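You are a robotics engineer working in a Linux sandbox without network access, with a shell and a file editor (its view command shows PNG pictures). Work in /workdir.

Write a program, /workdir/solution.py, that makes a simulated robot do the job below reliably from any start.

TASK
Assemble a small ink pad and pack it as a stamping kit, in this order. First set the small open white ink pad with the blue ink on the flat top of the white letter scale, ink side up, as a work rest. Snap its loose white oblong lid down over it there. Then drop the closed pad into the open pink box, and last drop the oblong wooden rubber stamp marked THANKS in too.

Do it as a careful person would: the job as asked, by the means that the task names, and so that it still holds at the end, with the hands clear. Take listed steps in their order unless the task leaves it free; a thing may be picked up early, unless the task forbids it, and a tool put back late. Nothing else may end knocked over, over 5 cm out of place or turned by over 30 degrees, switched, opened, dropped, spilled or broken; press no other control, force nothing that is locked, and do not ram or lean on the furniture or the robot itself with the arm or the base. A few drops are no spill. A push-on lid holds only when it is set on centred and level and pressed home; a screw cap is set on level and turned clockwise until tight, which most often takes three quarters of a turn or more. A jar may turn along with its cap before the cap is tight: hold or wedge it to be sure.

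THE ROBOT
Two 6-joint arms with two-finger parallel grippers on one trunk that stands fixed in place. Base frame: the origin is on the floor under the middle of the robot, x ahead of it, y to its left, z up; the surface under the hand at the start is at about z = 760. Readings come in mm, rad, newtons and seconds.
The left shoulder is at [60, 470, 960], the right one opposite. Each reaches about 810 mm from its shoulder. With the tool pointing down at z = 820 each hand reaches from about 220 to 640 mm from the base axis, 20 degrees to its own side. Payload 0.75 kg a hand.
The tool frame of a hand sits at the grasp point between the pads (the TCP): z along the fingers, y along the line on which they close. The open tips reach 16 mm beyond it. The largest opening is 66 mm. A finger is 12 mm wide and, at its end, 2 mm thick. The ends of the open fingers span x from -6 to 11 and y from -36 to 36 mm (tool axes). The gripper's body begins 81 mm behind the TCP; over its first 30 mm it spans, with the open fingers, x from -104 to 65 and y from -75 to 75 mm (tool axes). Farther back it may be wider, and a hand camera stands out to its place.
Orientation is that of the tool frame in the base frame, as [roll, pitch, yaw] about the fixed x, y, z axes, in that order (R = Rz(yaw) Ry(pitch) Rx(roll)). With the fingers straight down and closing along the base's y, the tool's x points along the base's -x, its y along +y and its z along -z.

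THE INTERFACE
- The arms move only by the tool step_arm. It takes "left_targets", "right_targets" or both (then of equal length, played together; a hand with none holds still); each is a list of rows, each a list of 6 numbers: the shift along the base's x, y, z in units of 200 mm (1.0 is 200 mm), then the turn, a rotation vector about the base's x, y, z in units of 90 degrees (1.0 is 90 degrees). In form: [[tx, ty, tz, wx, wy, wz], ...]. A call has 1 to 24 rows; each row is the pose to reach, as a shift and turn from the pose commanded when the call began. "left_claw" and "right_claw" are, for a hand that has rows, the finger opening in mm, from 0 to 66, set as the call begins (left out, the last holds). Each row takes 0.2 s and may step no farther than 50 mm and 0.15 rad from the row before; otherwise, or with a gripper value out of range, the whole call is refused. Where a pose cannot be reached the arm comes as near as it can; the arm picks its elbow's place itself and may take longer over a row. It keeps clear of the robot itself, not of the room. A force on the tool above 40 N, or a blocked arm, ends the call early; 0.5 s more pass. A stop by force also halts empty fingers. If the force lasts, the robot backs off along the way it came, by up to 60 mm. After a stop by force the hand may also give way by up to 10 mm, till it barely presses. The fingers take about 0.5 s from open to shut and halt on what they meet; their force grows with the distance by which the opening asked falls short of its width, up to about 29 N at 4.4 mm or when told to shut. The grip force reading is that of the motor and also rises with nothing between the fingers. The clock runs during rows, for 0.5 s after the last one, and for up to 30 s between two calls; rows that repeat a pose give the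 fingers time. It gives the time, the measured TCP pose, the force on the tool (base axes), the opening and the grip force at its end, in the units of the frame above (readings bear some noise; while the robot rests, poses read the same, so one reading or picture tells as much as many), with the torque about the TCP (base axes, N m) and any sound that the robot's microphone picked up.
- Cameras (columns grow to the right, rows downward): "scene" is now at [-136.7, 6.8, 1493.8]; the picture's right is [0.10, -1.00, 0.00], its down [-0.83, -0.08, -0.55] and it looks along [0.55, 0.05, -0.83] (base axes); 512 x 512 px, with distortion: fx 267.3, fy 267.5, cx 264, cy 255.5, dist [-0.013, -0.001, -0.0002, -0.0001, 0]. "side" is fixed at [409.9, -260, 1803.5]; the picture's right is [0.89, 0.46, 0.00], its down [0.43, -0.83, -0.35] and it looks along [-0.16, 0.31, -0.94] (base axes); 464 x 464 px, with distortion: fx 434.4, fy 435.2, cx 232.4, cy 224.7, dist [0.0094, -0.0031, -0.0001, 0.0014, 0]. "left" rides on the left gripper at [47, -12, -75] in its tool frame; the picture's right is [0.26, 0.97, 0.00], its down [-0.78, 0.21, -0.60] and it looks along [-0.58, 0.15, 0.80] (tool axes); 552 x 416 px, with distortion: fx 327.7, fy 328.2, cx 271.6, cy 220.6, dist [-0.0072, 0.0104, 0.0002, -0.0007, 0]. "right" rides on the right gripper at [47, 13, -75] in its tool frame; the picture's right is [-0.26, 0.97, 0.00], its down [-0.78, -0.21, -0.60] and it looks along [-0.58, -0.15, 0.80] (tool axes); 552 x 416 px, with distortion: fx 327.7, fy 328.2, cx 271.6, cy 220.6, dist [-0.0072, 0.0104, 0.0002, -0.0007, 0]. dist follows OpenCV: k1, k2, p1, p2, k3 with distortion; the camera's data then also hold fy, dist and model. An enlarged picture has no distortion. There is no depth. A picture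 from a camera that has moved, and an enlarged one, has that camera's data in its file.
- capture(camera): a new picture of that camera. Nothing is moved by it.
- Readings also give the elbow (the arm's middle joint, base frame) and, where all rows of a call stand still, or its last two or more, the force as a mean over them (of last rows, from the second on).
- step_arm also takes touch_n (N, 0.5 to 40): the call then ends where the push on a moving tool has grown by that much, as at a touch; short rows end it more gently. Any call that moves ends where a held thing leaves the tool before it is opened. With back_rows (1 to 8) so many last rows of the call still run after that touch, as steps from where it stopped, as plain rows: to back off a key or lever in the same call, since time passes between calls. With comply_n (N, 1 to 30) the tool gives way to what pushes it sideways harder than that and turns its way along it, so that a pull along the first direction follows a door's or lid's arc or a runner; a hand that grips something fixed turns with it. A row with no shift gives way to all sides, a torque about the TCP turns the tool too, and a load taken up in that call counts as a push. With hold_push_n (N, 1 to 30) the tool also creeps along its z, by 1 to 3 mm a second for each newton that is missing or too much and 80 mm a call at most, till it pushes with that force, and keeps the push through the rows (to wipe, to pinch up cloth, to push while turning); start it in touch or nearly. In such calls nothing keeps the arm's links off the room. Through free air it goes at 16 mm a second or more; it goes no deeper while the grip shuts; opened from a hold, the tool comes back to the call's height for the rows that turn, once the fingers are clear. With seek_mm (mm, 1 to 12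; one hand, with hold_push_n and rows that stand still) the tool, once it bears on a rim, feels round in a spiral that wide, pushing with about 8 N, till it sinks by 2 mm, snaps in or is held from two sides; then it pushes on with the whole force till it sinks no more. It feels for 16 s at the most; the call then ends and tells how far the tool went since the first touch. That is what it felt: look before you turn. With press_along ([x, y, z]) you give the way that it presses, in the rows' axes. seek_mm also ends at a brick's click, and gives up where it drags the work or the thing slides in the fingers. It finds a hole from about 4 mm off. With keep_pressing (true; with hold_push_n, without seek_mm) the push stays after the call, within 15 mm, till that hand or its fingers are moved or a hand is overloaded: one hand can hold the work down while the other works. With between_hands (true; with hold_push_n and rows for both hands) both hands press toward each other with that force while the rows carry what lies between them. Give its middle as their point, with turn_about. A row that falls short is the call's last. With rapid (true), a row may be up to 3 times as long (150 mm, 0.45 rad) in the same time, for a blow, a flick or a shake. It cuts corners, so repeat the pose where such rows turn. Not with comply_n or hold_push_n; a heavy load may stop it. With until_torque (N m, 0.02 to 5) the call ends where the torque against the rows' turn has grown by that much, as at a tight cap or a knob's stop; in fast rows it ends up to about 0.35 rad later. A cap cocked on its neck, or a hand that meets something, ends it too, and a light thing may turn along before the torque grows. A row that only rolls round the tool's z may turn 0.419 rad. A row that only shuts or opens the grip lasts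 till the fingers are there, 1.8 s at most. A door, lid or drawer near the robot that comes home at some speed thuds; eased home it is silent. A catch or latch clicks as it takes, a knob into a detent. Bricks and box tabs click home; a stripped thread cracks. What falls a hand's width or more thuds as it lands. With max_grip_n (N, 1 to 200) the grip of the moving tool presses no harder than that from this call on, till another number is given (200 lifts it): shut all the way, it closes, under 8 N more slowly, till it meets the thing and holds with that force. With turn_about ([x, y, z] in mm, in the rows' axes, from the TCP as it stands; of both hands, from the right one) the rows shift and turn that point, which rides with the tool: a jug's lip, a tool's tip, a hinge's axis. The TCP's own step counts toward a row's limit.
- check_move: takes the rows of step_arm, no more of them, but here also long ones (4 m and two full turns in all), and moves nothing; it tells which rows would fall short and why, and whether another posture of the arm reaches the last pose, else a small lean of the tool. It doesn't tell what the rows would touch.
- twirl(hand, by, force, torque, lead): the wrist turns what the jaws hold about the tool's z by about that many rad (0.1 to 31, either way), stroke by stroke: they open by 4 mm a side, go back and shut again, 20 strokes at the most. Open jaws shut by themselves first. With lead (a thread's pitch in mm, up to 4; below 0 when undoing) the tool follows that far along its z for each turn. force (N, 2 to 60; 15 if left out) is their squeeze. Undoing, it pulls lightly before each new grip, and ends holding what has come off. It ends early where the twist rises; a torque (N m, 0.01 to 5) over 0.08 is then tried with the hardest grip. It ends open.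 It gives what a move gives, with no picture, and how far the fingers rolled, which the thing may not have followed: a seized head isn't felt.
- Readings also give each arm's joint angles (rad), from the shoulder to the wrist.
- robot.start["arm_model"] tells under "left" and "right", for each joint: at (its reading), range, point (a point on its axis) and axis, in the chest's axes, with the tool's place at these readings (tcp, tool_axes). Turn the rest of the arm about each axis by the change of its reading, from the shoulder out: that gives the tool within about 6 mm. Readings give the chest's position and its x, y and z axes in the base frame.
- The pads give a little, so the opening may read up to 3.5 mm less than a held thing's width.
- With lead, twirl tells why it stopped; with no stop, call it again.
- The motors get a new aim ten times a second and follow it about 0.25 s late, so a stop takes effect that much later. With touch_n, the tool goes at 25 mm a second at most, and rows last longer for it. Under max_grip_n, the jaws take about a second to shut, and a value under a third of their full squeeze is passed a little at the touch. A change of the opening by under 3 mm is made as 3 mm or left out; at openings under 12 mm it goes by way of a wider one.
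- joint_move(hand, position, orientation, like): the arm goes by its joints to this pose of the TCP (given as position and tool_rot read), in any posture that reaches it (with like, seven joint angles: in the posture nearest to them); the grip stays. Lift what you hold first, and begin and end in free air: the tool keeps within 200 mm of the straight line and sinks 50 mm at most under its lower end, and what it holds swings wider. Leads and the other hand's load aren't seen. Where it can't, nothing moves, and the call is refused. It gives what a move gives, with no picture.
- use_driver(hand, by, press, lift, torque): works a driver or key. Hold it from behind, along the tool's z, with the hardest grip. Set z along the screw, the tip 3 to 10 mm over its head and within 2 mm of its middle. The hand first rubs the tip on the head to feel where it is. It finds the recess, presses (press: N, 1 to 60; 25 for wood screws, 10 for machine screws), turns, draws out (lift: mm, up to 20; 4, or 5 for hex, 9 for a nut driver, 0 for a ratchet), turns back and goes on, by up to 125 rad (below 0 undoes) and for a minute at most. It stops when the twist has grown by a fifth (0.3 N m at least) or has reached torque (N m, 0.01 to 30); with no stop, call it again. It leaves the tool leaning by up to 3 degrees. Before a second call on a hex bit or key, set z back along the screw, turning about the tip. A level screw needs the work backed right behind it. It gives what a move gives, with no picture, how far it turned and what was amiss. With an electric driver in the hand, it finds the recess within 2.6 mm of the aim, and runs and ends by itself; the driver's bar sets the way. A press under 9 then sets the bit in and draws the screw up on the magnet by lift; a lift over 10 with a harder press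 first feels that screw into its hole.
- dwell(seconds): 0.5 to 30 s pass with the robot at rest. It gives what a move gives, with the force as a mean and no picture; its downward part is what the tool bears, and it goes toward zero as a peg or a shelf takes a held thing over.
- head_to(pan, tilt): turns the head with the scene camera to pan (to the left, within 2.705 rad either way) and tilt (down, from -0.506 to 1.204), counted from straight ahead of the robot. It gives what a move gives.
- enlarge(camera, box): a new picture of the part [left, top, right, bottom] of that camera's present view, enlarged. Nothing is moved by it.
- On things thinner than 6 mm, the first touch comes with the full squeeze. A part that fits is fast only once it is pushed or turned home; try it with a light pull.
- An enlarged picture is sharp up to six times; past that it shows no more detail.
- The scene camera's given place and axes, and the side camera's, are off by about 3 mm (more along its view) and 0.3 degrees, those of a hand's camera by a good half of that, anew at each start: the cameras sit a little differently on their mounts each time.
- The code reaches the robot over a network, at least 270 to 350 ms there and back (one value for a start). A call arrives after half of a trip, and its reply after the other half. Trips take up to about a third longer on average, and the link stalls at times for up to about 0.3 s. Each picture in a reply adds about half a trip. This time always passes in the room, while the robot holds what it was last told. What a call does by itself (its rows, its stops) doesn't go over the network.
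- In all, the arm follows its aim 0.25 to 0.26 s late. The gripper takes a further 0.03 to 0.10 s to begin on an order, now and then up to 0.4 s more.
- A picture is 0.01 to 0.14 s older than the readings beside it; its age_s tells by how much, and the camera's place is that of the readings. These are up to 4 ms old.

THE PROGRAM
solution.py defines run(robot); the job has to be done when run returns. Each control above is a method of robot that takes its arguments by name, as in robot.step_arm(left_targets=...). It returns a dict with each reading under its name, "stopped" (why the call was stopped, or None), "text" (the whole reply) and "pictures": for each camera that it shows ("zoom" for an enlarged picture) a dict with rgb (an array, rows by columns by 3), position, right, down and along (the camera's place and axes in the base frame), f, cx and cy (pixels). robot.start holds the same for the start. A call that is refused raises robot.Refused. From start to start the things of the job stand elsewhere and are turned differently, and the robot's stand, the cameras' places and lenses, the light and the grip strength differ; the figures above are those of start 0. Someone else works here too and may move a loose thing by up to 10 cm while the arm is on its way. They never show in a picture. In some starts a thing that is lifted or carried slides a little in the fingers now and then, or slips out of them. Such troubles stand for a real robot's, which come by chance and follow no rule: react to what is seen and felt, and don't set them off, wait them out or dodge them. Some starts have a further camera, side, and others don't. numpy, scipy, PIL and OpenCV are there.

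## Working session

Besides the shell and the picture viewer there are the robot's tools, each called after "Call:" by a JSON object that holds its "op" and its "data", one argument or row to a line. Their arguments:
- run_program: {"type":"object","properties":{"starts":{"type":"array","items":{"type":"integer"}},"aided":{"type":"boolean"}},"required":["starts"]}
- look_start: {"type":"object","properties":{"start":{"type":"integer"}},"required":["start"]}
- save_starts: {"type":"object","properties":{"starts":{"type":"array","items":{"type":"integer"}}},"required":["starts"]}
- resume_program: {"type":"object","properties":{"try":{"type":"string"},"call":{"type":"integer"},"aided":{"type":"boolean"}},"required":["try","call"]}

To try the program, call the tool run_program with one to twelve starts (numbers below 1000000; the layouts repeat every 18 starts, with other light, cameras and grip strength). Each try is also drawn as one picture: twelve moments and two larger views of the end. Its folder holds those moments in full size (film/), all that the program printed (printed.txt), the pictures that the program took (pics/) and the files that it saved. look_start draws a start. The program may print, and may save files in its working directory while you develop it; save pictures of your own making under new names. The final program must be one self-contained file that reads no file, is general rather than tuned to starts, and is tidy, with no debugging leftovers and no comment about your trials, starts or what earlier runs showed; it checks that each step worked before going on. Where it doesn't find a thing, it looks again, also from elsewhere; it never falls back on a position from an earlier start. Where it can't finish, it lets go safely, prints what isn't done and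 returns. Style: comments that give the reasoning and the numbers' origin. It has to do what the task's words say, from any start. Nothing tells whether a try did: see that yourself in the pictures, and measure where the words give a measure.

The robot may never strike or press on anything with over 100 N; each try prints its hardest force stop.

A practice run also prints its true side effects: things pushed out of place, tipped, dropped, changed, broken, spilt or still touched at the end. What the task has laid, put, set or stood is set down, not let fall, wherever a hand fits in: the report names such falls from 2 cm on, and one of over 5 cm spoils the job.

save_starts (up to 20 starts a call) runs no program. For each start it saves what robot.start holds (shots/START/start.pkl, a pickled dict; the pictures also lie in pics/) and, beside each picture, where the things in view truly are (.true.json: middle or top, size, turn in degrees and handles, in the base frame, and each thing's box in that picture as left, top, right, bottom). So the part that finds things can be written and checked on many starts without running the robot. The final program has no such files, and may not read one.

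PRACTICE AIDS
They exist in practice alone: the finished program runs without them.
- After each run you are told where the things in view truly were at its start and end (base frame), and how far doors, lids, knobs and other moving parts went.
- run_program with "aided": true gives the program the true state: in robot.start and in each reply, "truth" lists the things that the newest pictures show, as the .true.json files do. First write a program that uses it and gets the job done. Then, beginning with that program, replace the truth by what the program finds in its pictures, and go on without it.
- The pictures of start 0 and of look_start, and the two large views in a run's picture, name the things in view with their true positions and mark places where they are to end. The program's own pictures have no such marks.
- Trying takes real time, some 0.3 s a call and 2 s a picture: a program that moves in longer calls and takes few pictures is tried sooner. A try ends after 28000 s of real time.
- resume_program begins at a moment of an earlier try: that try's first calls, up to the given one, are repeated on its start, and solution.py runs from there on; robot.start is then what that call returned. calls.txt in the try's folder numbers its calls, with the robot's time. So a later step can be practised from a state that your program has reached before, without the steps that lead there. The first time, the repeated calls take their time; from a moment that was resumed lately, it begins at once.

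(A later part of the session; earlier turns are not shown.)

```bash
cd /workdir; cat > lib0.py <<'E'
import json,glob,pickle,numpy as np
def truth(s):
    T={}
    for f in sorted(glob.glob(f'shots/{s}/pics/*.true.json')):
        for t in json.load(open(f))['things']:
            k=t['name']+('/top' if 'top' in t else '')
            T.setdefault(k,dict(t,cams=[]))['cams'].append(f.split('_')[-1].split('.')[0])
    return T
def start(s): return pickle.load(open(f'shots/{s}/start.pkl','rb'))
E
python3 -c "
from lib0 import *
for s in range(18):
    T=truth(s); S=start(s)
    print('---',s,list(S['pictures']),S['left_position'],S['right_position'],S['head pan, tilt'],S['pictures']['scene']['position'],S['pictures']['scene']['f'],S['pictures']['left']['f'], S['pictures']['side']['position'] if 'side' in S['pictures'] else '')
    for k in sorted(T):
        t=T[k]; print('   ',k,t.get('centre',t.get('top')),t.get('size'),t.get('yaw'),t['cams'])
"
python3 -c "
from PIL import Image
for k in range(3):
    W=Image.new('RGB',(512*3,512*2))
    for i in range(6):
        W.paste(Image.open(f'shots/{k*6+i}/pics/000_scene.png'),((i%3)*512,(i//3)*512))
    W.save(f'pics/scenes{k}.png')
"
```

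```text
--- 0 ['scene', 'right', 'left', 'side'] [299.4, 189.3, 1127.2] [283.2, -63.7, 1101.1] [0.096, 0.984] [-136.7    6.8 1493.8] 267.3 327.7 [ 409.9 -260.  1803.5]
    blue dye ink pad [345.0, 450.0, 767.0] [39.0, 67.0, 13.0] -101.0 ['left', 'right', 'scene', 'side']
    blue dye pad lid [460.0, 40.0, 766.0] [39.0, 68.0, 12.0] -90.0 ['left', 'right', 'scene', 'side']
    gift box [378.0, -95.0, 808.0] [131.0, 131.0, 97.0] -136.0 ['left', 'right', 'scene', 'side']
    gift box/top [378.0, -95.0, 764.0] [124.0, 124.0] -136.0 ['left', 'right', 'scene', 'side']
    letter scale [370.0, 170.0, 769.0] [170.0, 220.0, 18.0] -90.0 ['left', 'right', 'scene', 'side']
    letter scale pan/top [388.0, 170.0, 778.0] [146.0, 140.0] -90.0 ['left', 'right', 'scene', 'side']
    letter scale tare button [284.0, 115.0, 779.0] None None ['left', 'right', 'scene', 'side']
    wooden stamp [376.0, -282.0, 772.0] [62.0, 34.0, 25.0] 102.0 ['left', 'right', 'scene', 'side']
--- 1 ['scene', 'right', 'left', 'side'] [353.3, 223.8, 1043.6] [278.1, -83.8, 1088.0] [0.112, 0.777] [-125.8    9.1 1509.7] 267.7 327.7 [ 490.7  447.7 2169.8]
    blue dye ink pad [436.0, 397.0, 767.0] [39.0, 67.0, 13.0] -45.0 ['left', 'right', 'scene', 'side']
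    blue dye pad lid [460.0, 40.0, 766.0] [39.0, 68.0, 12.0] -90.0 ['left', 'right', 'scene', 'side']
    flower embossing folder [689.0, 204.0, 772.0] [126.0, 170.0, 1.0] -68.0 ['left', 'right', 'scene', 'side']
    flower folder flap [689.0, 204.0, 774.0] None None ['left', 'right', 'scene', 'side']
    gift box [420.0, -128.0, 808.0] [131.0, 131.0, 97.0] 177.0 ['left', 'right', 'scene', 'side']
    gift box/top [420.0, -128.0, 764.0] [124.0, 124.0] 177.0 ['left', 'right', 'scene', 'side']
    leaf embossing folder [657.0, 239.0, 767.0] [126.0, 170.0, 1.0] -59.0 ['left', 'right', 'scene', 'side']
    leaf folder flap [657.0, 239.0, 769.0] None None ['left', 'right', 'scene', 'side']
    leaf folder sleeve [684.0, 255.0, 768.0] [132.0, 236.0, 5.0] -59.0 ['left', 'right', 'scene', 'side']
    letter scale [370.0, 170.0, 769.0] [170.0, 220.0, 18.0] -90.0 ['left', 'right', 'scene', 'side']
    letter scale pan/top [388.0, 170.0, 778.0] [146.0, 140.0] -90.0 ['left', 'right', 'scene', 'side']
    letter scale tare button [284.0, 115.0, 779.0] None None ['left', 'right', 'scene', 'side']
    peach card blank [610.0, 465.0, 760.0] [127.0, 178.0, 1.0] -92.0 ['left', 'right', 'scene', 'side']
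    peach card blank front [610.0, 465.0, 764.0] None None ['left', 'right', 'scene', 'side']
    wooden stamp [471.0, -322.0, 772.0] [62.0, 34.0, 25.0] 165.0 ['left', 'right', 'scene', 'side']
--- 2 ['scene', 'right', 'left', 'side'] [360.4, 213.9, 1043.4] [269.1, -107.6, 1096.2] [0.138, 0.881] [-131.2   10.6 1501.4] 238.2 327.7 [  -8.2  244.9 2142.7]
    blue dye ink pad [271.0, 340.0, 767.0] [39.0, 67.0, 13.0] 51.0 ['left', 'right', 'scene', 'side']
    blue dye pad lid [460.0, 40.0, 766.0] [39.0, 68.0, 12.0] -90.0 ['left', 'right', 'scene', 'side']
    flower embossing folder [689.0, 204.0, 772.0] [126.0, 170.0, 1.0] -68.0 ['left', 'right', 'scene', 'side']
    flower folder flap [689.0, 204.0, 774.0] None None ['left', 'right', 'scene', 'side']
    gift box [407.0, -111.0, 808.0] [131.0, 131.0, 97.0] 93.0 ['left', 'right', 'scene', 'side']
    gift box/top [407.0, -111.0, 764.0] [124.0, 124.0] 93.0 ['left', 'right', 'scene', 'side']
    leaf embossing folder [657.0, 239.0, 767.0] [126.0, 170.0, 1.0] -59.0 ['left', 'right', 'scene', 'side']
    leaf folder flap [657.0, 239.0, 769.0] None None ['left', 'right', 'scene', 'side']
    leaf folder sleeve [684.0, 255.0, 768.0] [132.0, 236.0, 5.0] -59.0 ['left', 'right', 'scene', 'side']
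    letter scale [370.0, 170.0, 769.0] [170.0, 220.0, 18.0] -90.0 ['left', 'right', 'scene', 'side']
    letter scale pan/top [388.0, 170.0, 778.0] [146.0, 140.0] -90.0 ['left', 'right', 'scene', 'side']
    letter scale tare button [284.0, 115.0, 779.0] None None ['left', 'right', 'scene', 'side']
    wooden stamp [316.0, -297.0, 772.0] [62.0, 34.0, 25.0] -44.0 ['left', 'right', 'scene', 'side']
--- 3 ['scene', 'right', 'left', 'side'] [259.5, 131.1, 1110.1] [270.0, -106.8, 1072.9] [-0.023, 0.705] [-122.3   -1.9 1515.6] 241.0 327.7 [ 474.8  274.1 2151.9]
    blue dye ink pad [352.0, 318.0, 767.0] [39.0, 67.0, 13.0] 19.0 ['left', 'right', 'scene', 'side']
    blue dye pad lid [510.0, 40.0, 766.0] [39.0, 68.0, 12.0] -90.0 ['left', 'right', 'scene', 'side']
    gift box [446.0, -120.0, 808.0] [131.0, 131.0, 97.0] 85.0 ['left', 'right', 'scene', 'side']
    gift box/top [446.0, -120.0, 764.0] [124.0, 124.0] 85.0 ['left', 'right', 'scene', 'side']
    letter scale [420.0, 170.0, 769.0] [170.0, 220.0, 18.0] -90.0 ['left', 'right', 'scene', 'side']
    letter scale pan/top [438.0, 170.0, 778.0] [146.0, 140.0] -90.0 ['left', 'right', 'scene', 'side']
    letter scale tare button [334.0, 115.0, 779.0] None None ['left', 'right', 'scene', 'side']
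    wooden stamp [377.0, -333.0, 772.0] [62.0, 34.0, 25.0] -110.0 ['left', 'right', 'scene', 'side']
--- 4 ['scene', 'right', 'left', 'side'] [331.1, 127.2, 1043.2] [317.5, -157.1, 1074.2] [-0.079, 1.012] [-138.4   -5.4 1491.9] 274.1 327.7 [ 775.9 -171.1 2154.6]
    blue dye ink pad [426.0, 312.0, 767.0] [39.0, 67.0, 13.0] -49.0 ['left', 'right', 'scene', 'side']
    blue dye pad lid [460.0, -10.0, 766.0] [39.0, 68.0, 12.0] -90.0 ['left', 'right', 'scene', 'side']
    coral dye ink pad [606.0, -294.0, 773.0] [39.0, 67.0, 13.0] -66.0 ['left', 'right', 'scene', 'side']
    coral dye pad lid [606.0, -294.0, 778.0] [39.0, 68.0, 12.0] -66.0 ['left', 'right', 'scene', 'side']
    gift box [420.0, -216.0, 808.0] [131.0, 131.0, 97.0] 75.0 ['left', 'right', 'scene', 'side']
    gift box/top [420.0, -216.0, 764.0] [124.0, 124.0] 75.0 ['left', 'right', 'scene', 'side']
    leaf embossing folder [657.0, 189.0, 767.0] [126.0, 170.0, 1.0] -59.0 ['left', 'right', 'scene', 'side']
    leaf folder flap [657.0, 189.0, 769.0] None None ['left', 'right', 'scene', 'side']
    letter scale [370.0, 120.0, 769.0] [170.0, 220.0, 18.0] -90.0 ['left', 'right', 'scene', 'side']
    letter scale pan/top [388.0, 120.0, 778.0] [146.0, 140.0] -90.0 ['left', 'right', 'scene', 'side']
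    letter scale tare button [284.0, 65.0, 779.0] None None ['left', 'right', 'scene', 'side']
    orange card flap [635.0, -125.0, 768.0] None None ['left', 'right', 'scene', 'side']
    pink dye ink pad [589.0, -257.0, 773.0] [39.0, 67.0, 13.0] -66.0 ['left', 'right', 'scene', 'side']
    pink dye pad lid [589.0, -257.0, 778.0] [39.0, 68.0, 12.0] -66.0 ['left', 'right', 'scene', 'side']
    wooden stamp [445.0, -427.0, 772.0] [62.0, 34.0, 25.0] 87.0 ['left', 'right', 'scene', 'side']
    yellow blending tool [560.0, -405.0, 796.0] [32.0, 32.0, 73.0] -90.0 ['left', 'right', 'scene', 'side']
--- 5 ['scene', 'right', 'left', 'side'] [349.3, 229.8, 1043.5] [329.9, -127.2, 1042.5] [0.002, 0.998] [-1.3720e+02  1.0000e-01  1.4929e+03] 217.2 327.7 [ 142.8   84.2 1808.5]
    blue dye ink pad [378.0, 326.0, 767.0] [39.0, 67.0, 13.0] 90.0 ['left', 'right', 'scene', 'side']
    blue dye pad lid [460.0, 40.0, 766.0] [39.0, 68.0, 12.0] -90.0 ['left', 'right', 'scene', 'side']
    coral dye ink pad [606.0, -244.0, 773.0] [39.0, 67.0, 13.0] -66.0 ['left', 'right', 'scene', 'side']
    coral dye pad lid [606.0, -244.0, 778.0] [39.0, 68.0, 12.0] -66.0 ['left', 'right', 'scene', 'side']
    gift box [353.0, -64.0, 808.0] [131.0, 131.0, 97.0] 175.0 ['left', 'right', 'scene', 'side']
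    gift box/top [353.0, -64.0, 764.0] [124.0, 124.0] 175.0 ['left', 'right', 'scene', 'side']
    leaf embossing folder [657.0, 239.0, 767.0] [126.0, 170.0, 1.0] -59.0 ['left', 'right', 'scene', 'side']
    leaf folder flap [657.0, 239.0, 769.0] None None ['left', 'right', 'scene', 'side']
    letter scale [370.0, 170.0, 769.0] [170.0, 220.0, 18.0] -90.0 ['left', 'right', 'scene', 'side']
    letter scale pan/top [388.0, 170.0, 778.0] [146.0, 140.0] -90.0 ['left', 'right', 'scene', 'side']
    letter scale tare button [284.0, 115.0, 779.0] None None ['left', 'right', 'scene', 'side']
    orange card flap [635.0, -75.0, 768.0] None None ['left', 'right', 'scene', 'side']
    pink dye ink pad [589.0, -207.0, 773.0] [39.0, 67.0, 13.0] -66.0 ['left', 'right', 'scene', 'side']
    pink dye pad lid [589.0, -207.0, 778.0] [39.0, 68.0, 12.0] -66.0 ['left', 'right', 'scene', 'side']
    wooden stamp [254.0, -243.0, 772.0] [62.0, 34.0, 25.0] -172.0 ['left', 'right', 'scene', 'side']
    yellow blending tool [560.0, -355.0, 796.0] [32.0, 32.0, 73.0] -90.0 ['left', 'right', 'scene', 'side']
--- 6 ['scene', 'right', 'left', 'side'] [318.6, 153.3, 1042.7] [345.2, -79.7, 1041.5] [0.124, 0.958] [-135.3    8.9 1495.7] 252.0 327.7 [ 308.3  -76.9 1885.2]
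    blue dye ink pad [413.0, 441.0, 767.0] [39.0, 67.0, 13.0] -110.0 ['left', 'right', 'scene', 'side']
    blue dye pad lid [460.0, 40.0, 766.0] [39.0, 68.0, 12.0] -90.0 ['left', 'right', 'scene', 'side']
    coral dye ink pad [606.0, -244.0, 773.0] [39.0, 67.0, 13.0] -66.0 ['left', 'right', 'scene', 'side']
    coral dye pad lid [606.0, -244.0, 778.0] [39.0, 68.0, 12.0] -66.0 ['left', 'right', 'scene', 'side']
    gift box [328.0, -99.0, 808.0] [131.0, 131.0, 97.0] 82.0 ['left', 'right', 'scene', 'side']
    gift box/top [328.0, -99.0, 764.0] [124.0, 124.0] 82.0 ['left', 'right', 'scene', 'side']
    leaf folder flap [657.0, 239.0, 769.0] None None ['left', 'right', 'scene', 'side']
    letter scale [370.0, 170.0, 769.0] [170.0, 220.0, 18.0] -90.0 ['left', 'right', 'scene', 'side']
    letter scale pan/top [388.0, 170.0, 778.0] [146.0, 140.0] -90.0 ['left', 'right', 'scene', 'side']
    letter scale tare button [284.0, 115.0, 779.0] None None ['left', 'right', 'scene', 'side']
    orange card flap [635.0, -75.0, 768.0] None None ['left', 'right', 'scene', 'side']
    orange greeting card [677.0, -88.0, 767.0] [127.0, 157.0, 2.0] -111.0 ['left', 'right', 'scene', 'side']
    pink dye ink pad [589.0, -207.0, 773.0] [39.0, 67.0, 13.0] -66.0 ['left', 'right', 'scene', 'side']
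    pink dye pad lid [589.0, -207.0, 778.0] [39.0, 68.0, 12.0] -66.0 ['left', 'right', 'scene', 'side']
    wooden stamp [346.0, -316.0, 772.0] [62.0, 34.0, 25.0] -121.0 ['left', 'right', 'scene', 'side']
    yellow blending tool [560.0, -355.0, 796.0] [32.0, 32.0, 73.0] -90.0 ['left', 'right', 'scene', 'side']
--- 7 ['scene', 'right', 'left', 'side'] [358.7, 215.5, 1043.2] [288.3, -29.3, 1041.4] [0.173, 1.15] [-148.3   10.3 1483.1] 223.1 327.7 [ 529.7  265.7 1836.5]
    blue dye ink pad [362.0, 439.0, 767.0] [39.0, 67.0, 13.0] 171.0 ['left', 'right', 'scene', 'side']
    blue dye pad lid [460.0, 90.0, 766.0] [39.0, 68.0, 12.0] -90.0 ['left', 'right', 'scene', 'side']
    coral dye pad lid [606.0, -194.0, 778.0] [39.0, 68.0, 12.0] -66.0 ['left', 'right', 'scene', 'side']
    flower embossing folder [689.0, 254.0, 772.0] [126.0, 170.0, 1.0] -68.0 ['left', 'right', 'scene', 'side']
    flower folder flap [689.0, 254.0, 774.0] None None ['left', 'right', 'scene', 'side']
    gift box [376.0, -42.0, 808.0] [131.0, 131.0, 97.0] -47.0 ['left', 'right', 'scene', 'side']
    gift box/top [376.0, -42.0, 764.0] [124.0, 124.0] -47.0 ['left', 'right', 'scene', 'side']
    leaf embossing folder [657.0, 289.0, 767.0] [126.0, 170.0, 1.0] -59.0 ['left', 'right', 'scene', 'side']
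    leaf folder flap [657.0, 289.0, 769.0] None None ['left', 'right', 'scene', 'side']
    letter scale [370.0, 220.0, 769.0] [170.0, 220.0, 18.0] -90.0 ['left', 'right', 'scene', 'side']
    letter scale pan/top [388.0, 220.0, 778.0] [146.0, 140.0] -90.0 ['left', 'right', 'scene', 'side']
    orange card flap [635.0, -25.0, 768.0] None None ['left', 'right', 'scene', 'side']
    pink dye ink pad [589.0, -157.0, 773.0] [39.0, 67.0, 13.0] -66.0 ['left', 'right', 'scene', 'side']
    pink dye pad lid [589.0, -157.0, 778.0] [39.0, 68.0, 12.0] -66.0 ['left', 'right', 'scene', 'side']
    wooden stamp [336.0, -317.0, 772.0] [62.0, 34.0, 25.0] -28.0 ['left', 'right', 'scene', 'side']
--- 8 ['scene', 'right', 'left', 'side'] [306.7, 177.5, 1114.1] [327.2, -135.2, 1043.1] [-0.01, 0.874] [-1.301e+02 -8.000e-01  1.502e+03] 239.3 327.7 [ 338.     2.6 1914.4]
    blue dye ink pad [441.0, 412.0, 767.0] [39.0, 67.0, 13.0] -168.0 ['left', 'right', 'scene', 'side']
    blue dye pad lid [460.0, 40.0, 766.0] [39.0, 68.0, 12.0] -90.0 ['left', 'right', 'scene', 'side']
    coral dye ink pad [606.0, -244.0, 773.0] [39.0, 67.0, 13.0] -66.0 ['left', 'right', 'scene', 'side']
    coral dye pad lid [606.0, -244.0, 778.0] [39.0, 68.0, 12.0] -66.0 ['left', 'right', 'scene', 'side']
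    gift box [321.0, -55.0, 808.0] [131.0, 131.0, 97.0] -94.0 ['left', 'right', 'scene', 'side']
    gift box/top [321.0, -55.0, 764.0] [124.0, 124.0] -94.0 ['left', 'right', 'scene', 'side']
    letter scale [370.0, 170.0, 769.0] [170.0, 220.0, 18.0] -90.0 ['left', 'right', 'scene', 'side']
    letter scale pan/top [388.0, 170.0, 778.0] [146.0, 140.0] -90.0 ['left', 'right', 'scene', 'side']
    letter scale tare button [284.0, 115.0, 779.0] None None ['left', 'right', 'scene', 'side']
    orange card flap [635.0, -75.0, 768.0] None None ['left', 'right', 'scene', 'side']
    orange greeting card [677.0, -88.0, 767.0] [127.0, 157.0, 2.0] -111.0 ['left', 'right', 'scene', 'side']
    pink dye ink pad [589.0, -207.0, 773.0] [39.0, 67.0, 13.0] -66.0 ['left', 'right', 'scene', 'side']
    pink dye pad lid [589.0, -207.0, 778.0] [39.0, 68.0, 12.0] -66.0 ['left', 'right', 'scene', 'side']
    wooden stamp [331.0, -362.0, 772.0] [62.0, 34.0, 25.0] 61.0 ['left', 'right', 'scene', 'side']
    yellow blending tool [560.0, -355.0, 796.0] [32.0, 32.0, 73.0] -90.0 ['left', 'right', 'scene', 'side']
--- 9 ['scene', 'right', 'left', 'side'] [364.1, 206.2, 1043.5] [336.4, -110.8, 1042.2] [-0.04, 0.791] [-126.    -3.2 1508.6] 254.3 327.7 [ 380.   -48.1 1825.6]
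    blue dye ink pad [438.0, 296.0, 767.0] [39.0, 67.0, 13.0] 80.0 ['left', 'right', 'scene', 'side']
    blue dye pad lid [460.0, 40.0, 766.0] [39.0, 68.0, 12.0] -90.0 ['left', 'right', 'scene', 'side']
    coral dye ink pad [606.0, -244.0, 773.0] [39.0, 67.0, 13.0] -66.0 ['left', 'right', 'scene', 'side']
    coral dye pad lid [606.0, -244.0, 778.0] [39.0, 68.0, 12.0] -66.0 ['left', 'right', 'scene', 'side']
    gift box [336.0, -76.0, 808.0] [131.0, 131.0, 97.0] 173.0 ['left', 'right', 'scene', 'side']
    gift box/top [336.0, -76.0, 764.0] [124.0, 124.0] 173.0 ['left', 'right', 'scene', 'side']
    leaf embossing folder [657.0, 239.0, 767.0] [126.0, 170.0, 1.0] -59.0 ['left', 'right', 'scene', 'side']
    leaf folder flap [657.0, 239.0, 769.0] None None ['left', 'right', 'scene', 'side']
    letter scale [370.0, 170.0, 769.0] [170.0, 220.0, 18.0] -90.0 ['left', 'right', 'scene', 'side']
    letter scale pan/top [388.0, 170.0, 778.0] [146.0, 140.0] -90.0 ['left', 'right', 'scene', 'side']
    letter scale tare button [284.0, 115.0, 779.0] None None ['left', 'right', 'scene', 'side']
    orange card flap [635.0, -75.0, 768.0] None None ['left', 'right', 'scene', 'side']
    pink dye ink pad [589.0, -207.0, 773.0] [39.0, 67.0, 13.0] -66.0 ['left', 'right', 'scene', 'side']
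    pink dye pad lid [589.0, -207.0, 778.0] [39.0, 68.0, 12.0] -66.0 ['left', 'right', 'scene', 'side']
    wooden stamp [383.0, -307.0, 772.0] [62.0, 34.0, 25.0] -98.0 ['left', 'right', 'scene', 'side']
    yellow blending tool [560.0, -355.0, 796.0] [32.0, 32.0, 73.0] -90.0 ['left', 'right', 'scene', 'side']
--- 10 ['scene', 'right', 'left', 'side'] [338.4, 246.0, 1043.6] [275.8, -89.4, 1069.5] [0.108, 1.03] [-139.6    7.3 1490.7] 219.9 327.7 [ 656.3   98.9 2132.7]
    blue dye ink pad [435.0, 377.0, 767.0] [39.0, 67.0, 13.0] -26.0 ['left', 'right', 'scene', 'side']
    blue dye pad lid [460.0, 40.0, 766.0] [39.0, 68.0, 12.0] -90.0 ['left', 'right', 'scene', 'side']
    flower embossing folder [689.0, 204.0, 772.0] [126.0, 170.0, 1.0] -68.0 ['left', 'right', 'scene', 'side']
    flower folder flap [689.0, 204.0, 774.0] None None ['left', 'right', 'scene', 'side']
    gift box [310.0, -80.0, 808.0] [131.0, 131.0, 97.0] -104.0 ['left', 'right', 'scene', 'side']
    gift box/top [310.0, -80.0, 764.0] [124.0, 124.0] -104.0 ['left', 'right', 'scene', 'side']
    leaf embossing folder [657.0, 239.0, 767.0] [126.0, 170.0, 1.0] -59.0 ['left', 'right', 'scene', 'side']
    leaf folder flap [657.0, 239.0, 769.0] None None ['left', 'right', 'scene', 'side']
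    letter scale [370.0, 170.0, 769.0] [170.0, 220.0, 18.0] -90.0 ['left', 'right', 'scene', 'side']
    letter scale pan/top [388.0, 170.0, 778.0] [146.0, 140.0] -90.0 ['left', 'right', 'scene', 'side']
    letter scale tare button [284.0, 115.0, 779.0] None None ['left', 'right', 'scene', 'side']
    peach card blank front [610.0, 465.0, 764.0] None None ['left', 'right', 'scene', 'side']
    pink dye ink pad [589.0, -207.0, 773.0] [39.0, 67.0, 13.0] -66.0 ['left', 'right', 'scene', 'side']
    pink dye pad lid [589.0, -207.0, 778.0] [39.0, 68.0, 12.0] -66.0 ['left', 'right', 'scene', 'side']
    wooden stamp [318.0, -232.0, 772.0] [62.0, 34.0, 25.0] 111.0 ['left', 'right', 'scene', 'side']
--- 11 ['scene', 'right', 'left', 'side'] [324.2, 142.4, 1042.6] [277.0, -86.9, 1105.6] [-0.054, 0.969] [-135.5   -3.9 1495. ] 235.1 327.7 [ 472.1    3.2 1827.2]
    blue dye ink pad [347.0, 337.0, 767.0] [39.0, 67.0, 13.0] 61.0 ['left', 'right', 'scene', 'side']
    blue dye pad lid [460.0, 40.0, 766.0] [39.0, 68.0, 12.0] -90.0 ['left', 'right', 'scene', 'side']
    gift box [388.0, -90.0, 808.0] [131.0, 131.0, 97.0] 27.0 ['left', 'right', 'scene', 'side']
    gift box/top [388.0, -90.0, 764.0] [124.0, 124.0] 27.0 ['left', 'right', 'scene', 'side']
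    leaf embossing folder [657.0, 239.0, 767.0] [126.0, 170.0, 1.0] -59.0 ['left', 'right', 'scene', 'side']
    leaf folder flap [657.0, 239.0, 769.0] None None ['left', 'right', 'scene', 'side']
    letter scale [370.0, 170.0, 769.0] [170.0, 220.0, 18.0] -90.0 ['left', 'right', 'scene', 'side']
    letter scale pan/top [388.0, 170.0, 778.0] [146.0, 140.0] -90.0 ['left', 'right', 'scene', 'side']
    wooden stamp [444.0, -258.0, 772.0] [62.0, 34.0, 25.0] 98.0 ['left', 'right', 'scene', 'side']
--- 12 ['scene', 'right', 'left', 'side'] [328.0, 134.1, 1043.3] [323.5, -143.5, 1043.0] [-0.086, 1.068] [-142.    -5.6 1488.2] 258.1 327.7 [ 373.2  252.8 2175.9]
    blue dye ink pad [356.0, 300.0, 767.0] [39.0, 67.0, 13.0] 64.0 ['left', 'right', 'scene', 'side']
    blue dye pad lid [460.0, -10.0, 766.0] [39.0, 68.0, 12.0] -90.0 ['left', 'right', 'scene', 'side']
    coral dye ink pad [606.0, -294.0, 773.0] [39.0, 67.0, 13.0] -66.0 ['left', 'right', 'scene', 'side']
    coral dye pad lid [606.0, -294.0, 778.0] [39.0, 68.0, 12.0] -66.0 ['left', 'right', 'scene', 'side']
    gift box [414.0, -174.0, 808.0] [131.0, 131.0, 97.0] -156.0 ['left', 'right', 'scene', 'side']
    gift box/top [414.0, -174.0, 764.0] [124.0, 124.0] -156.0 ['left', 'right', 'scene', 'side']
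    leaf embossing folder [657.0, 189.0, 767.0] [126.0, 170.0, 1.0] -59.0 ['left', 'right', 'scene', 'side']
    leaf folder flap [657.0, 189.0, 769.0] None None ['left', 'right', 'scene', 'side']
    letter scale [370.0, 120.0, 769.0] [170.0, 220.0, 18.0] -90.0 ['left', 'right', 'scene', 'side']
    letter scale pan/top [388.0, 120.0, 778.0] [146.0, 140.0] -90.0 ['left', 'right', 'scene', 'side']
    letter scale tare button [284.0, 65.0, 779.0] None None ['left', 'right', 'scene', 'side']
    orange card flap [635.0, -125.0, 768.0] None None ['left', 'right', 'scene', 'side']
    pink dye ink pad [589.0, -257.0, 773.0] [39.0, 67.0, 13.0] -66.0 ['left', 'right', 'scene', 'side']
    pink dye pad lid [589.0, -257.0, 778.0] [39.0, 68.0, 12.0] -66.0 ['left', 'right', 'scene', 'side']
    wooden stamp [359.0, -415.0, 772.0] [62.0, 34.0, 25.0] 163.0 ['left', 'right', 'scene', 'side']
    yellow blending tool [560.0, -405.0, 796.0] [32.0, 32.0, 73.0] -90.0 ['left', 'right', 'scene', 'side']
--- 13 ['scene', 'right', 'left', 'side'] [387.0, 273.5, 1077.8] [279.8, -76.2, 1094.3] [-0.005, 0.812] [-1.2690e+02 -4.0000e-01  1.5069e+03] 250.3 327.7 [ 504.6  110.8 1811.6]
    blue dye ink pad [374.0, 312.0, 767.0] [39.0, 67.0, 13.0] 108.0 ['left', 'right', 'scene', 'side']
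    blue dye pad lid [460.0, 40.0, 766.0] [39.0, 68.0, 12.0] -90.0 ['left', 'right', 'scene', 'side']
    flower embossing folder [689.0, 204.0, 772.0] [126.0, 170.0, 1.0] -68.0 ['left', 'right', 'scene', 'side']
    flower folder flap [689.0, 204.0, 774.0] None None ['left', 'right', 'scene', 'side']
    gift box [321.0, -65.0, 808.0] [131.0, 131.0, 97.0] 161.0 ['left', 'right', 'scene', 'side']
    gift box/top [321.0, -65.0, 764.0] [124.0, 124.0] 161.0 ['left', 'right', 'scene', 'side']
    leaf embossing folder [657.0, 239.0, 767.0] [126.0, 170.0, 1.0] -59.0 ['left', 'right', 'scene', 'side']
    leaf folder flap [657.0, 239.0, 769.0] None None ['left', 'right', 'scene', 'side']
    leaf folder sleeve [684.0, 255.0, 768.0] [132.0, 236.0, 5.0] -59.0 ['left', 'right', 'scene', 'side']
    letter scale [370.0, 170.0, 769.0] [170.0, 220.0, 18.0] -90.0 ['left', 'right', 'scene', 'side']
    letter scale pan/top [388.0, 170.0, 778.0] [146.0, 140.0] -90.0 ['left', 'right', 'scene', 'side']
    letter scale tare button [284.0, 115.0, 779.0] None None ['left', 'right', 'scene', 'side']
    peach card blank [610.0, 465.0, 760.0] [127.0, 178.0, 1.0] -92.0 ['left', 'right', 'scene', 'side']
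    peach card blank front [610.0, 465.0, 764.0] None None ['left', 'right', 'scene', 'side']
    wooden stamp [474.0, -232.0, 772.0] [62.0, 34.0, 25.0] 163.0 ['left', 'right', 'scene', 'side']
--- 14 ['scene', 'right', 'left', 'side'] [317.7, 156.5, 1087.5] [272.0, -100.4, 1080.0] [-0.077, 1.115] [-145.1   -4.6 1485.1] 237.7 327.7 [ 432.6   98.4 1866.4]
    blue dye ink pad [462.0, 321.0, 767.0] [39.0, 67.0, 13.0] 15.0 ['left', 'right', 'scene', 'side']
    blue dye pad lid [510.0, 40.0, 766.0] [39.0, 68.0, 12.0] -90.0 ['left', 'right', 'scene', 'side']
    gift box [347.0, -18.0, 808.0] [131.0, 131.0, 97.0] -15.0 ['left', 'right', 'scene', 'side']
    gift box/top [347.0, -18.0, 764.0] [124.0, 124.0] -15.0 ['left', 'right', 'scene', 'side']
    letter scale [420.0, 170.0, 769.0] [170.0, 220.0, 18.0] -90.0 ['left', 'right', 'scene', 'side']
    letter scale pan/top [438.0, 170.0, 778.0] [146.0, 140.0] -90.0 ['left', 'right', 'scene', 'side']
    letter scale tare button [334.0, 115.0, 779.0] None None ['left', 'right', 'scene', 'side']
    wooden stamp [489.0, -312.0, 772.0] [62.0, 34.0, 25.0] 43.0 ['left', 'right', 'scene', 'side']
--- 15 ['scene', 'right', 'left', 'side'] [313.9, 163.4, 1043.2] [335.9, -109.8, 1042.8] [0.086, 1.082] [-142.9    5.5 1487.3] 233.0 327.7 [ 602.8  142.  1815.2]
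    blue dye ink pad [414.0, 366.0, 767.0] [39.0, 67.0, 13.0] 74.0 ['left', 'right', 'scene', 'side']
    blue dye pad lid [510.0, 40.0, 766.0] [39.0, 68.0, 12.0] -90.0 ['left', 'right', 'scene', 'side']
    coral dye ink pad [656.0, -244.0, 773.0] [39.0, 67.0, 13.0] -66.0 ['left', 'right', 'scene', 'side']
    coral dye pad lid [656.0, -244.0, 778.0] [39.0, 68.0, 12.0] -66.0 ['left', 'right', 'scene', 'side']
    gift box [356.0, -116.0, 808.0] [131.0, 131.0, 97.0] -76.0 ['left', 'right', 'scene', 'side']
    gift box/top [356.0, -116.0, 764.0] [124.0, 124.0] -76.0 ['left', 'right', 'scene', 'side']
    letter scale [420.0, 170.0, 769.0] [170.0, 220.0, 18.0] -90.0 ['left', 'right', 'scene', 'side']
    letter scale pan/top [438.0, 170.0, 778.0] [146.0, 140.0] -90.0 ['left', 'right', 'scene', 'side']
    letter scale tare button [334.0, 115.0, 779.0] None None ['left', 'right', 'scene', 'side']
    orange card flap [685.0, -75.0, 768.0] None None ['left', 'right', 'scene', 'side']
    pink dye ink pad [639.0, -207.0, 773.0] [39.0, 67.0, 13.0] -66.0 ['left', 'right', 'scene', 'side']
    pink dye pad lid [639.0, -207.0, 778.0] [39.0, 68.0, 12.0] -66.0 ['left', 'right', 'scene', 'side']
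    wooden stamp [531.0, -221.0, 772.0] [62.0, 34.0, 25.0] 87.0 ['left', 'right', 'scene', 'side']
    yellow blending tool [610.0, -355.0, 796.0] [32.0, 32.0, 73.0] -90.0 ['left', 'right', 'scene', 'side']
--- 16 ['scene', 'right', 'left', 'side'] [368.1, 199.1, 1043.0] [322.8, -144.2, 1043.5] [0.058, 0.852] [-129.     4.5 1503.7] 227.1 327.7 [  65.  -239.2 1813.2]
    blue dye ink pad [418.0, 316.0, 767.0] [39.0, 67.0, 13.0] -105.0 ['left', 'right', 'scene', 'side']
    blue dye pad lid [460.0, 40.0, 766.0] [39.0, 68.0, 12.0] -90.0 ['left', 'right', 'scene', 'side']
    coral dye ink pad [606.0, -244.0, 773.0] [39.0, 67.0, 13.0] -66.0 ['left', 'right', 'scene', 'side']
    coral dye pad lid [606.0, -244.0, 778.0] [39.0, 68.0, 12.0] -66.0 ['left', 'right', 'scene', 'side']
    flower folder flap [689.0, 204.0, 774.0] None None ['left', 'right', 'scene', 'side']
    gift box [313.0, -69.0, 808.0] [131.0, 131.0, 97.0] 20.0 ['left', 'right', 'scene', 'side']
    gift box/top [313.0, -69.0, 764.0] [124.0, 124.0] 20.0 ['left', 'right', 'scene', 'side']
    leaf embossing folder [657.0, 239.0, 767.0] [126.0, 170.0, 1.0] -59.0 ['left', 'right', 'scene', 'side']
    leaf folder flap [657.0, 239.0, 769.0] None None ['left', 'right', 'scene', 'side']
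    letter scale [370.0, 170.0, 769.0] [170.0, 220.0, 18.0] -90.0 ['left', 'right', 'scene', 'side']
    letter scale pan/top [388.0, 170.0, 778.0] [146.0, 140.0] -90.0 ['left', 'right', 'scene', 'side']
    letter scale tare button [284.0, 115.0, 779.0] None None ['left', 'right', 'scene', 'side']
    pink dye ink pad [589.0, -207.0, 773.0] [39.0, 67.0, 13.0] -66.0 ['left', 'right', 'scene', 'side']
    pink dye pad lid [589.0, -207.0, 778.0] [39.0, 68.0, 12.0] -66.0 ['left', 'right', 'scene', 'side']
    wooden stamp [420.0, -328.0, 772.0] [62.0, 34.0, 25.0] -102.0 ['left', 'right', 'scene', 'side']
    yellow blending tool [560.0, -355.0, 796.0] [32.0, 32.0, 73.0] -90.0 ['left', 'right', 'scene', 'side']
--- 17 ['scene', 'right', 'left', 'side'] [320.1, 153.0, 1043.4] [331.2, -125.1, 1043.0] [0.068, 0.972] [-135.8    4.8 1494.7] 213.3 327.7 [ -47.   117.1 1875.2]
    blue dye ink pad [426.0, 471.0, 767.0] [39.0, 67.0, 13.0] 122.0 ['left', 'right', 'scene', 'side']
    blue dye pad lid [460.0, 40.0, 766.0] [39.0, 68.0, 12.0] -90.0 ['left', 'right', 'scene', 'side']
    coral dye ink pad [606.0, -244.0, 773.0] [39.0, 67.0, 13.0] -66.0 ['left', 'right', 'scene', 'side']
    coral dye pad lid [606.0, -244.0, 778.0] [39.0, 68.0, 12.0] -66.0 ['left', 'right', 'scene', 'side']
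    gift box [289.0, -127.0, 808.0] [131.0, 131.0, 97.0] 93.0 ['left', 'right', 'scene', 'side']
    gift box/top [289.0, -127.0, 764.0] [124.0, 124.0] 93.0 ['left', 'right', 'scene', 'side']
    leaf folder flap [657.0, 239.0, 769.0] None None ['left', 'right', 'scene', 'side']
    letter scale [370.0, 170.0, 769.0] [170.0, 220.0, 18.0] -90.0 ['left', 'right', 'scene', 'side']
    letter scale pan/top [388.0, 170.0, 778.0] [146.0, 140.0] -90.0 ['left', 'right', 'scene', 'side']
    letter scale tare button [284.0, 115.0, 779.0] None None ['left', 'right', 'scene', 'side']
    orange card flap [635.0, -75.0, 768.0] None None ['left', 'right', 'scene', 'side']
    orange greeting card [677.0, -88.0, 767.0] [127.0, 157.0, 2.0] -111.0 ['left', 'right', 'scene', 'side']
    pink dye ink pad [589.0, -207.0, 773.0] [39.0, 67.0, 13.0] -66.0 ['left', 'right', 'scene', 'side']
    pink dye pad lid [589.0, -207.0, 778.0] [39.0, 68.0, 12.0] -66.0 ['left', 'right', 'scene', 'side']
    wooden stamp [371.0, -331.0, 772.0] [62.0, 34.0, 25.0] -69.0 ['left', 'right', 'scene', 'side']
    yellow blending tool [560.0, -355.0, 796.0] [32.0, 32.0, 73.0] -90.0 ['left', 'right', 'scene', 'side']
```

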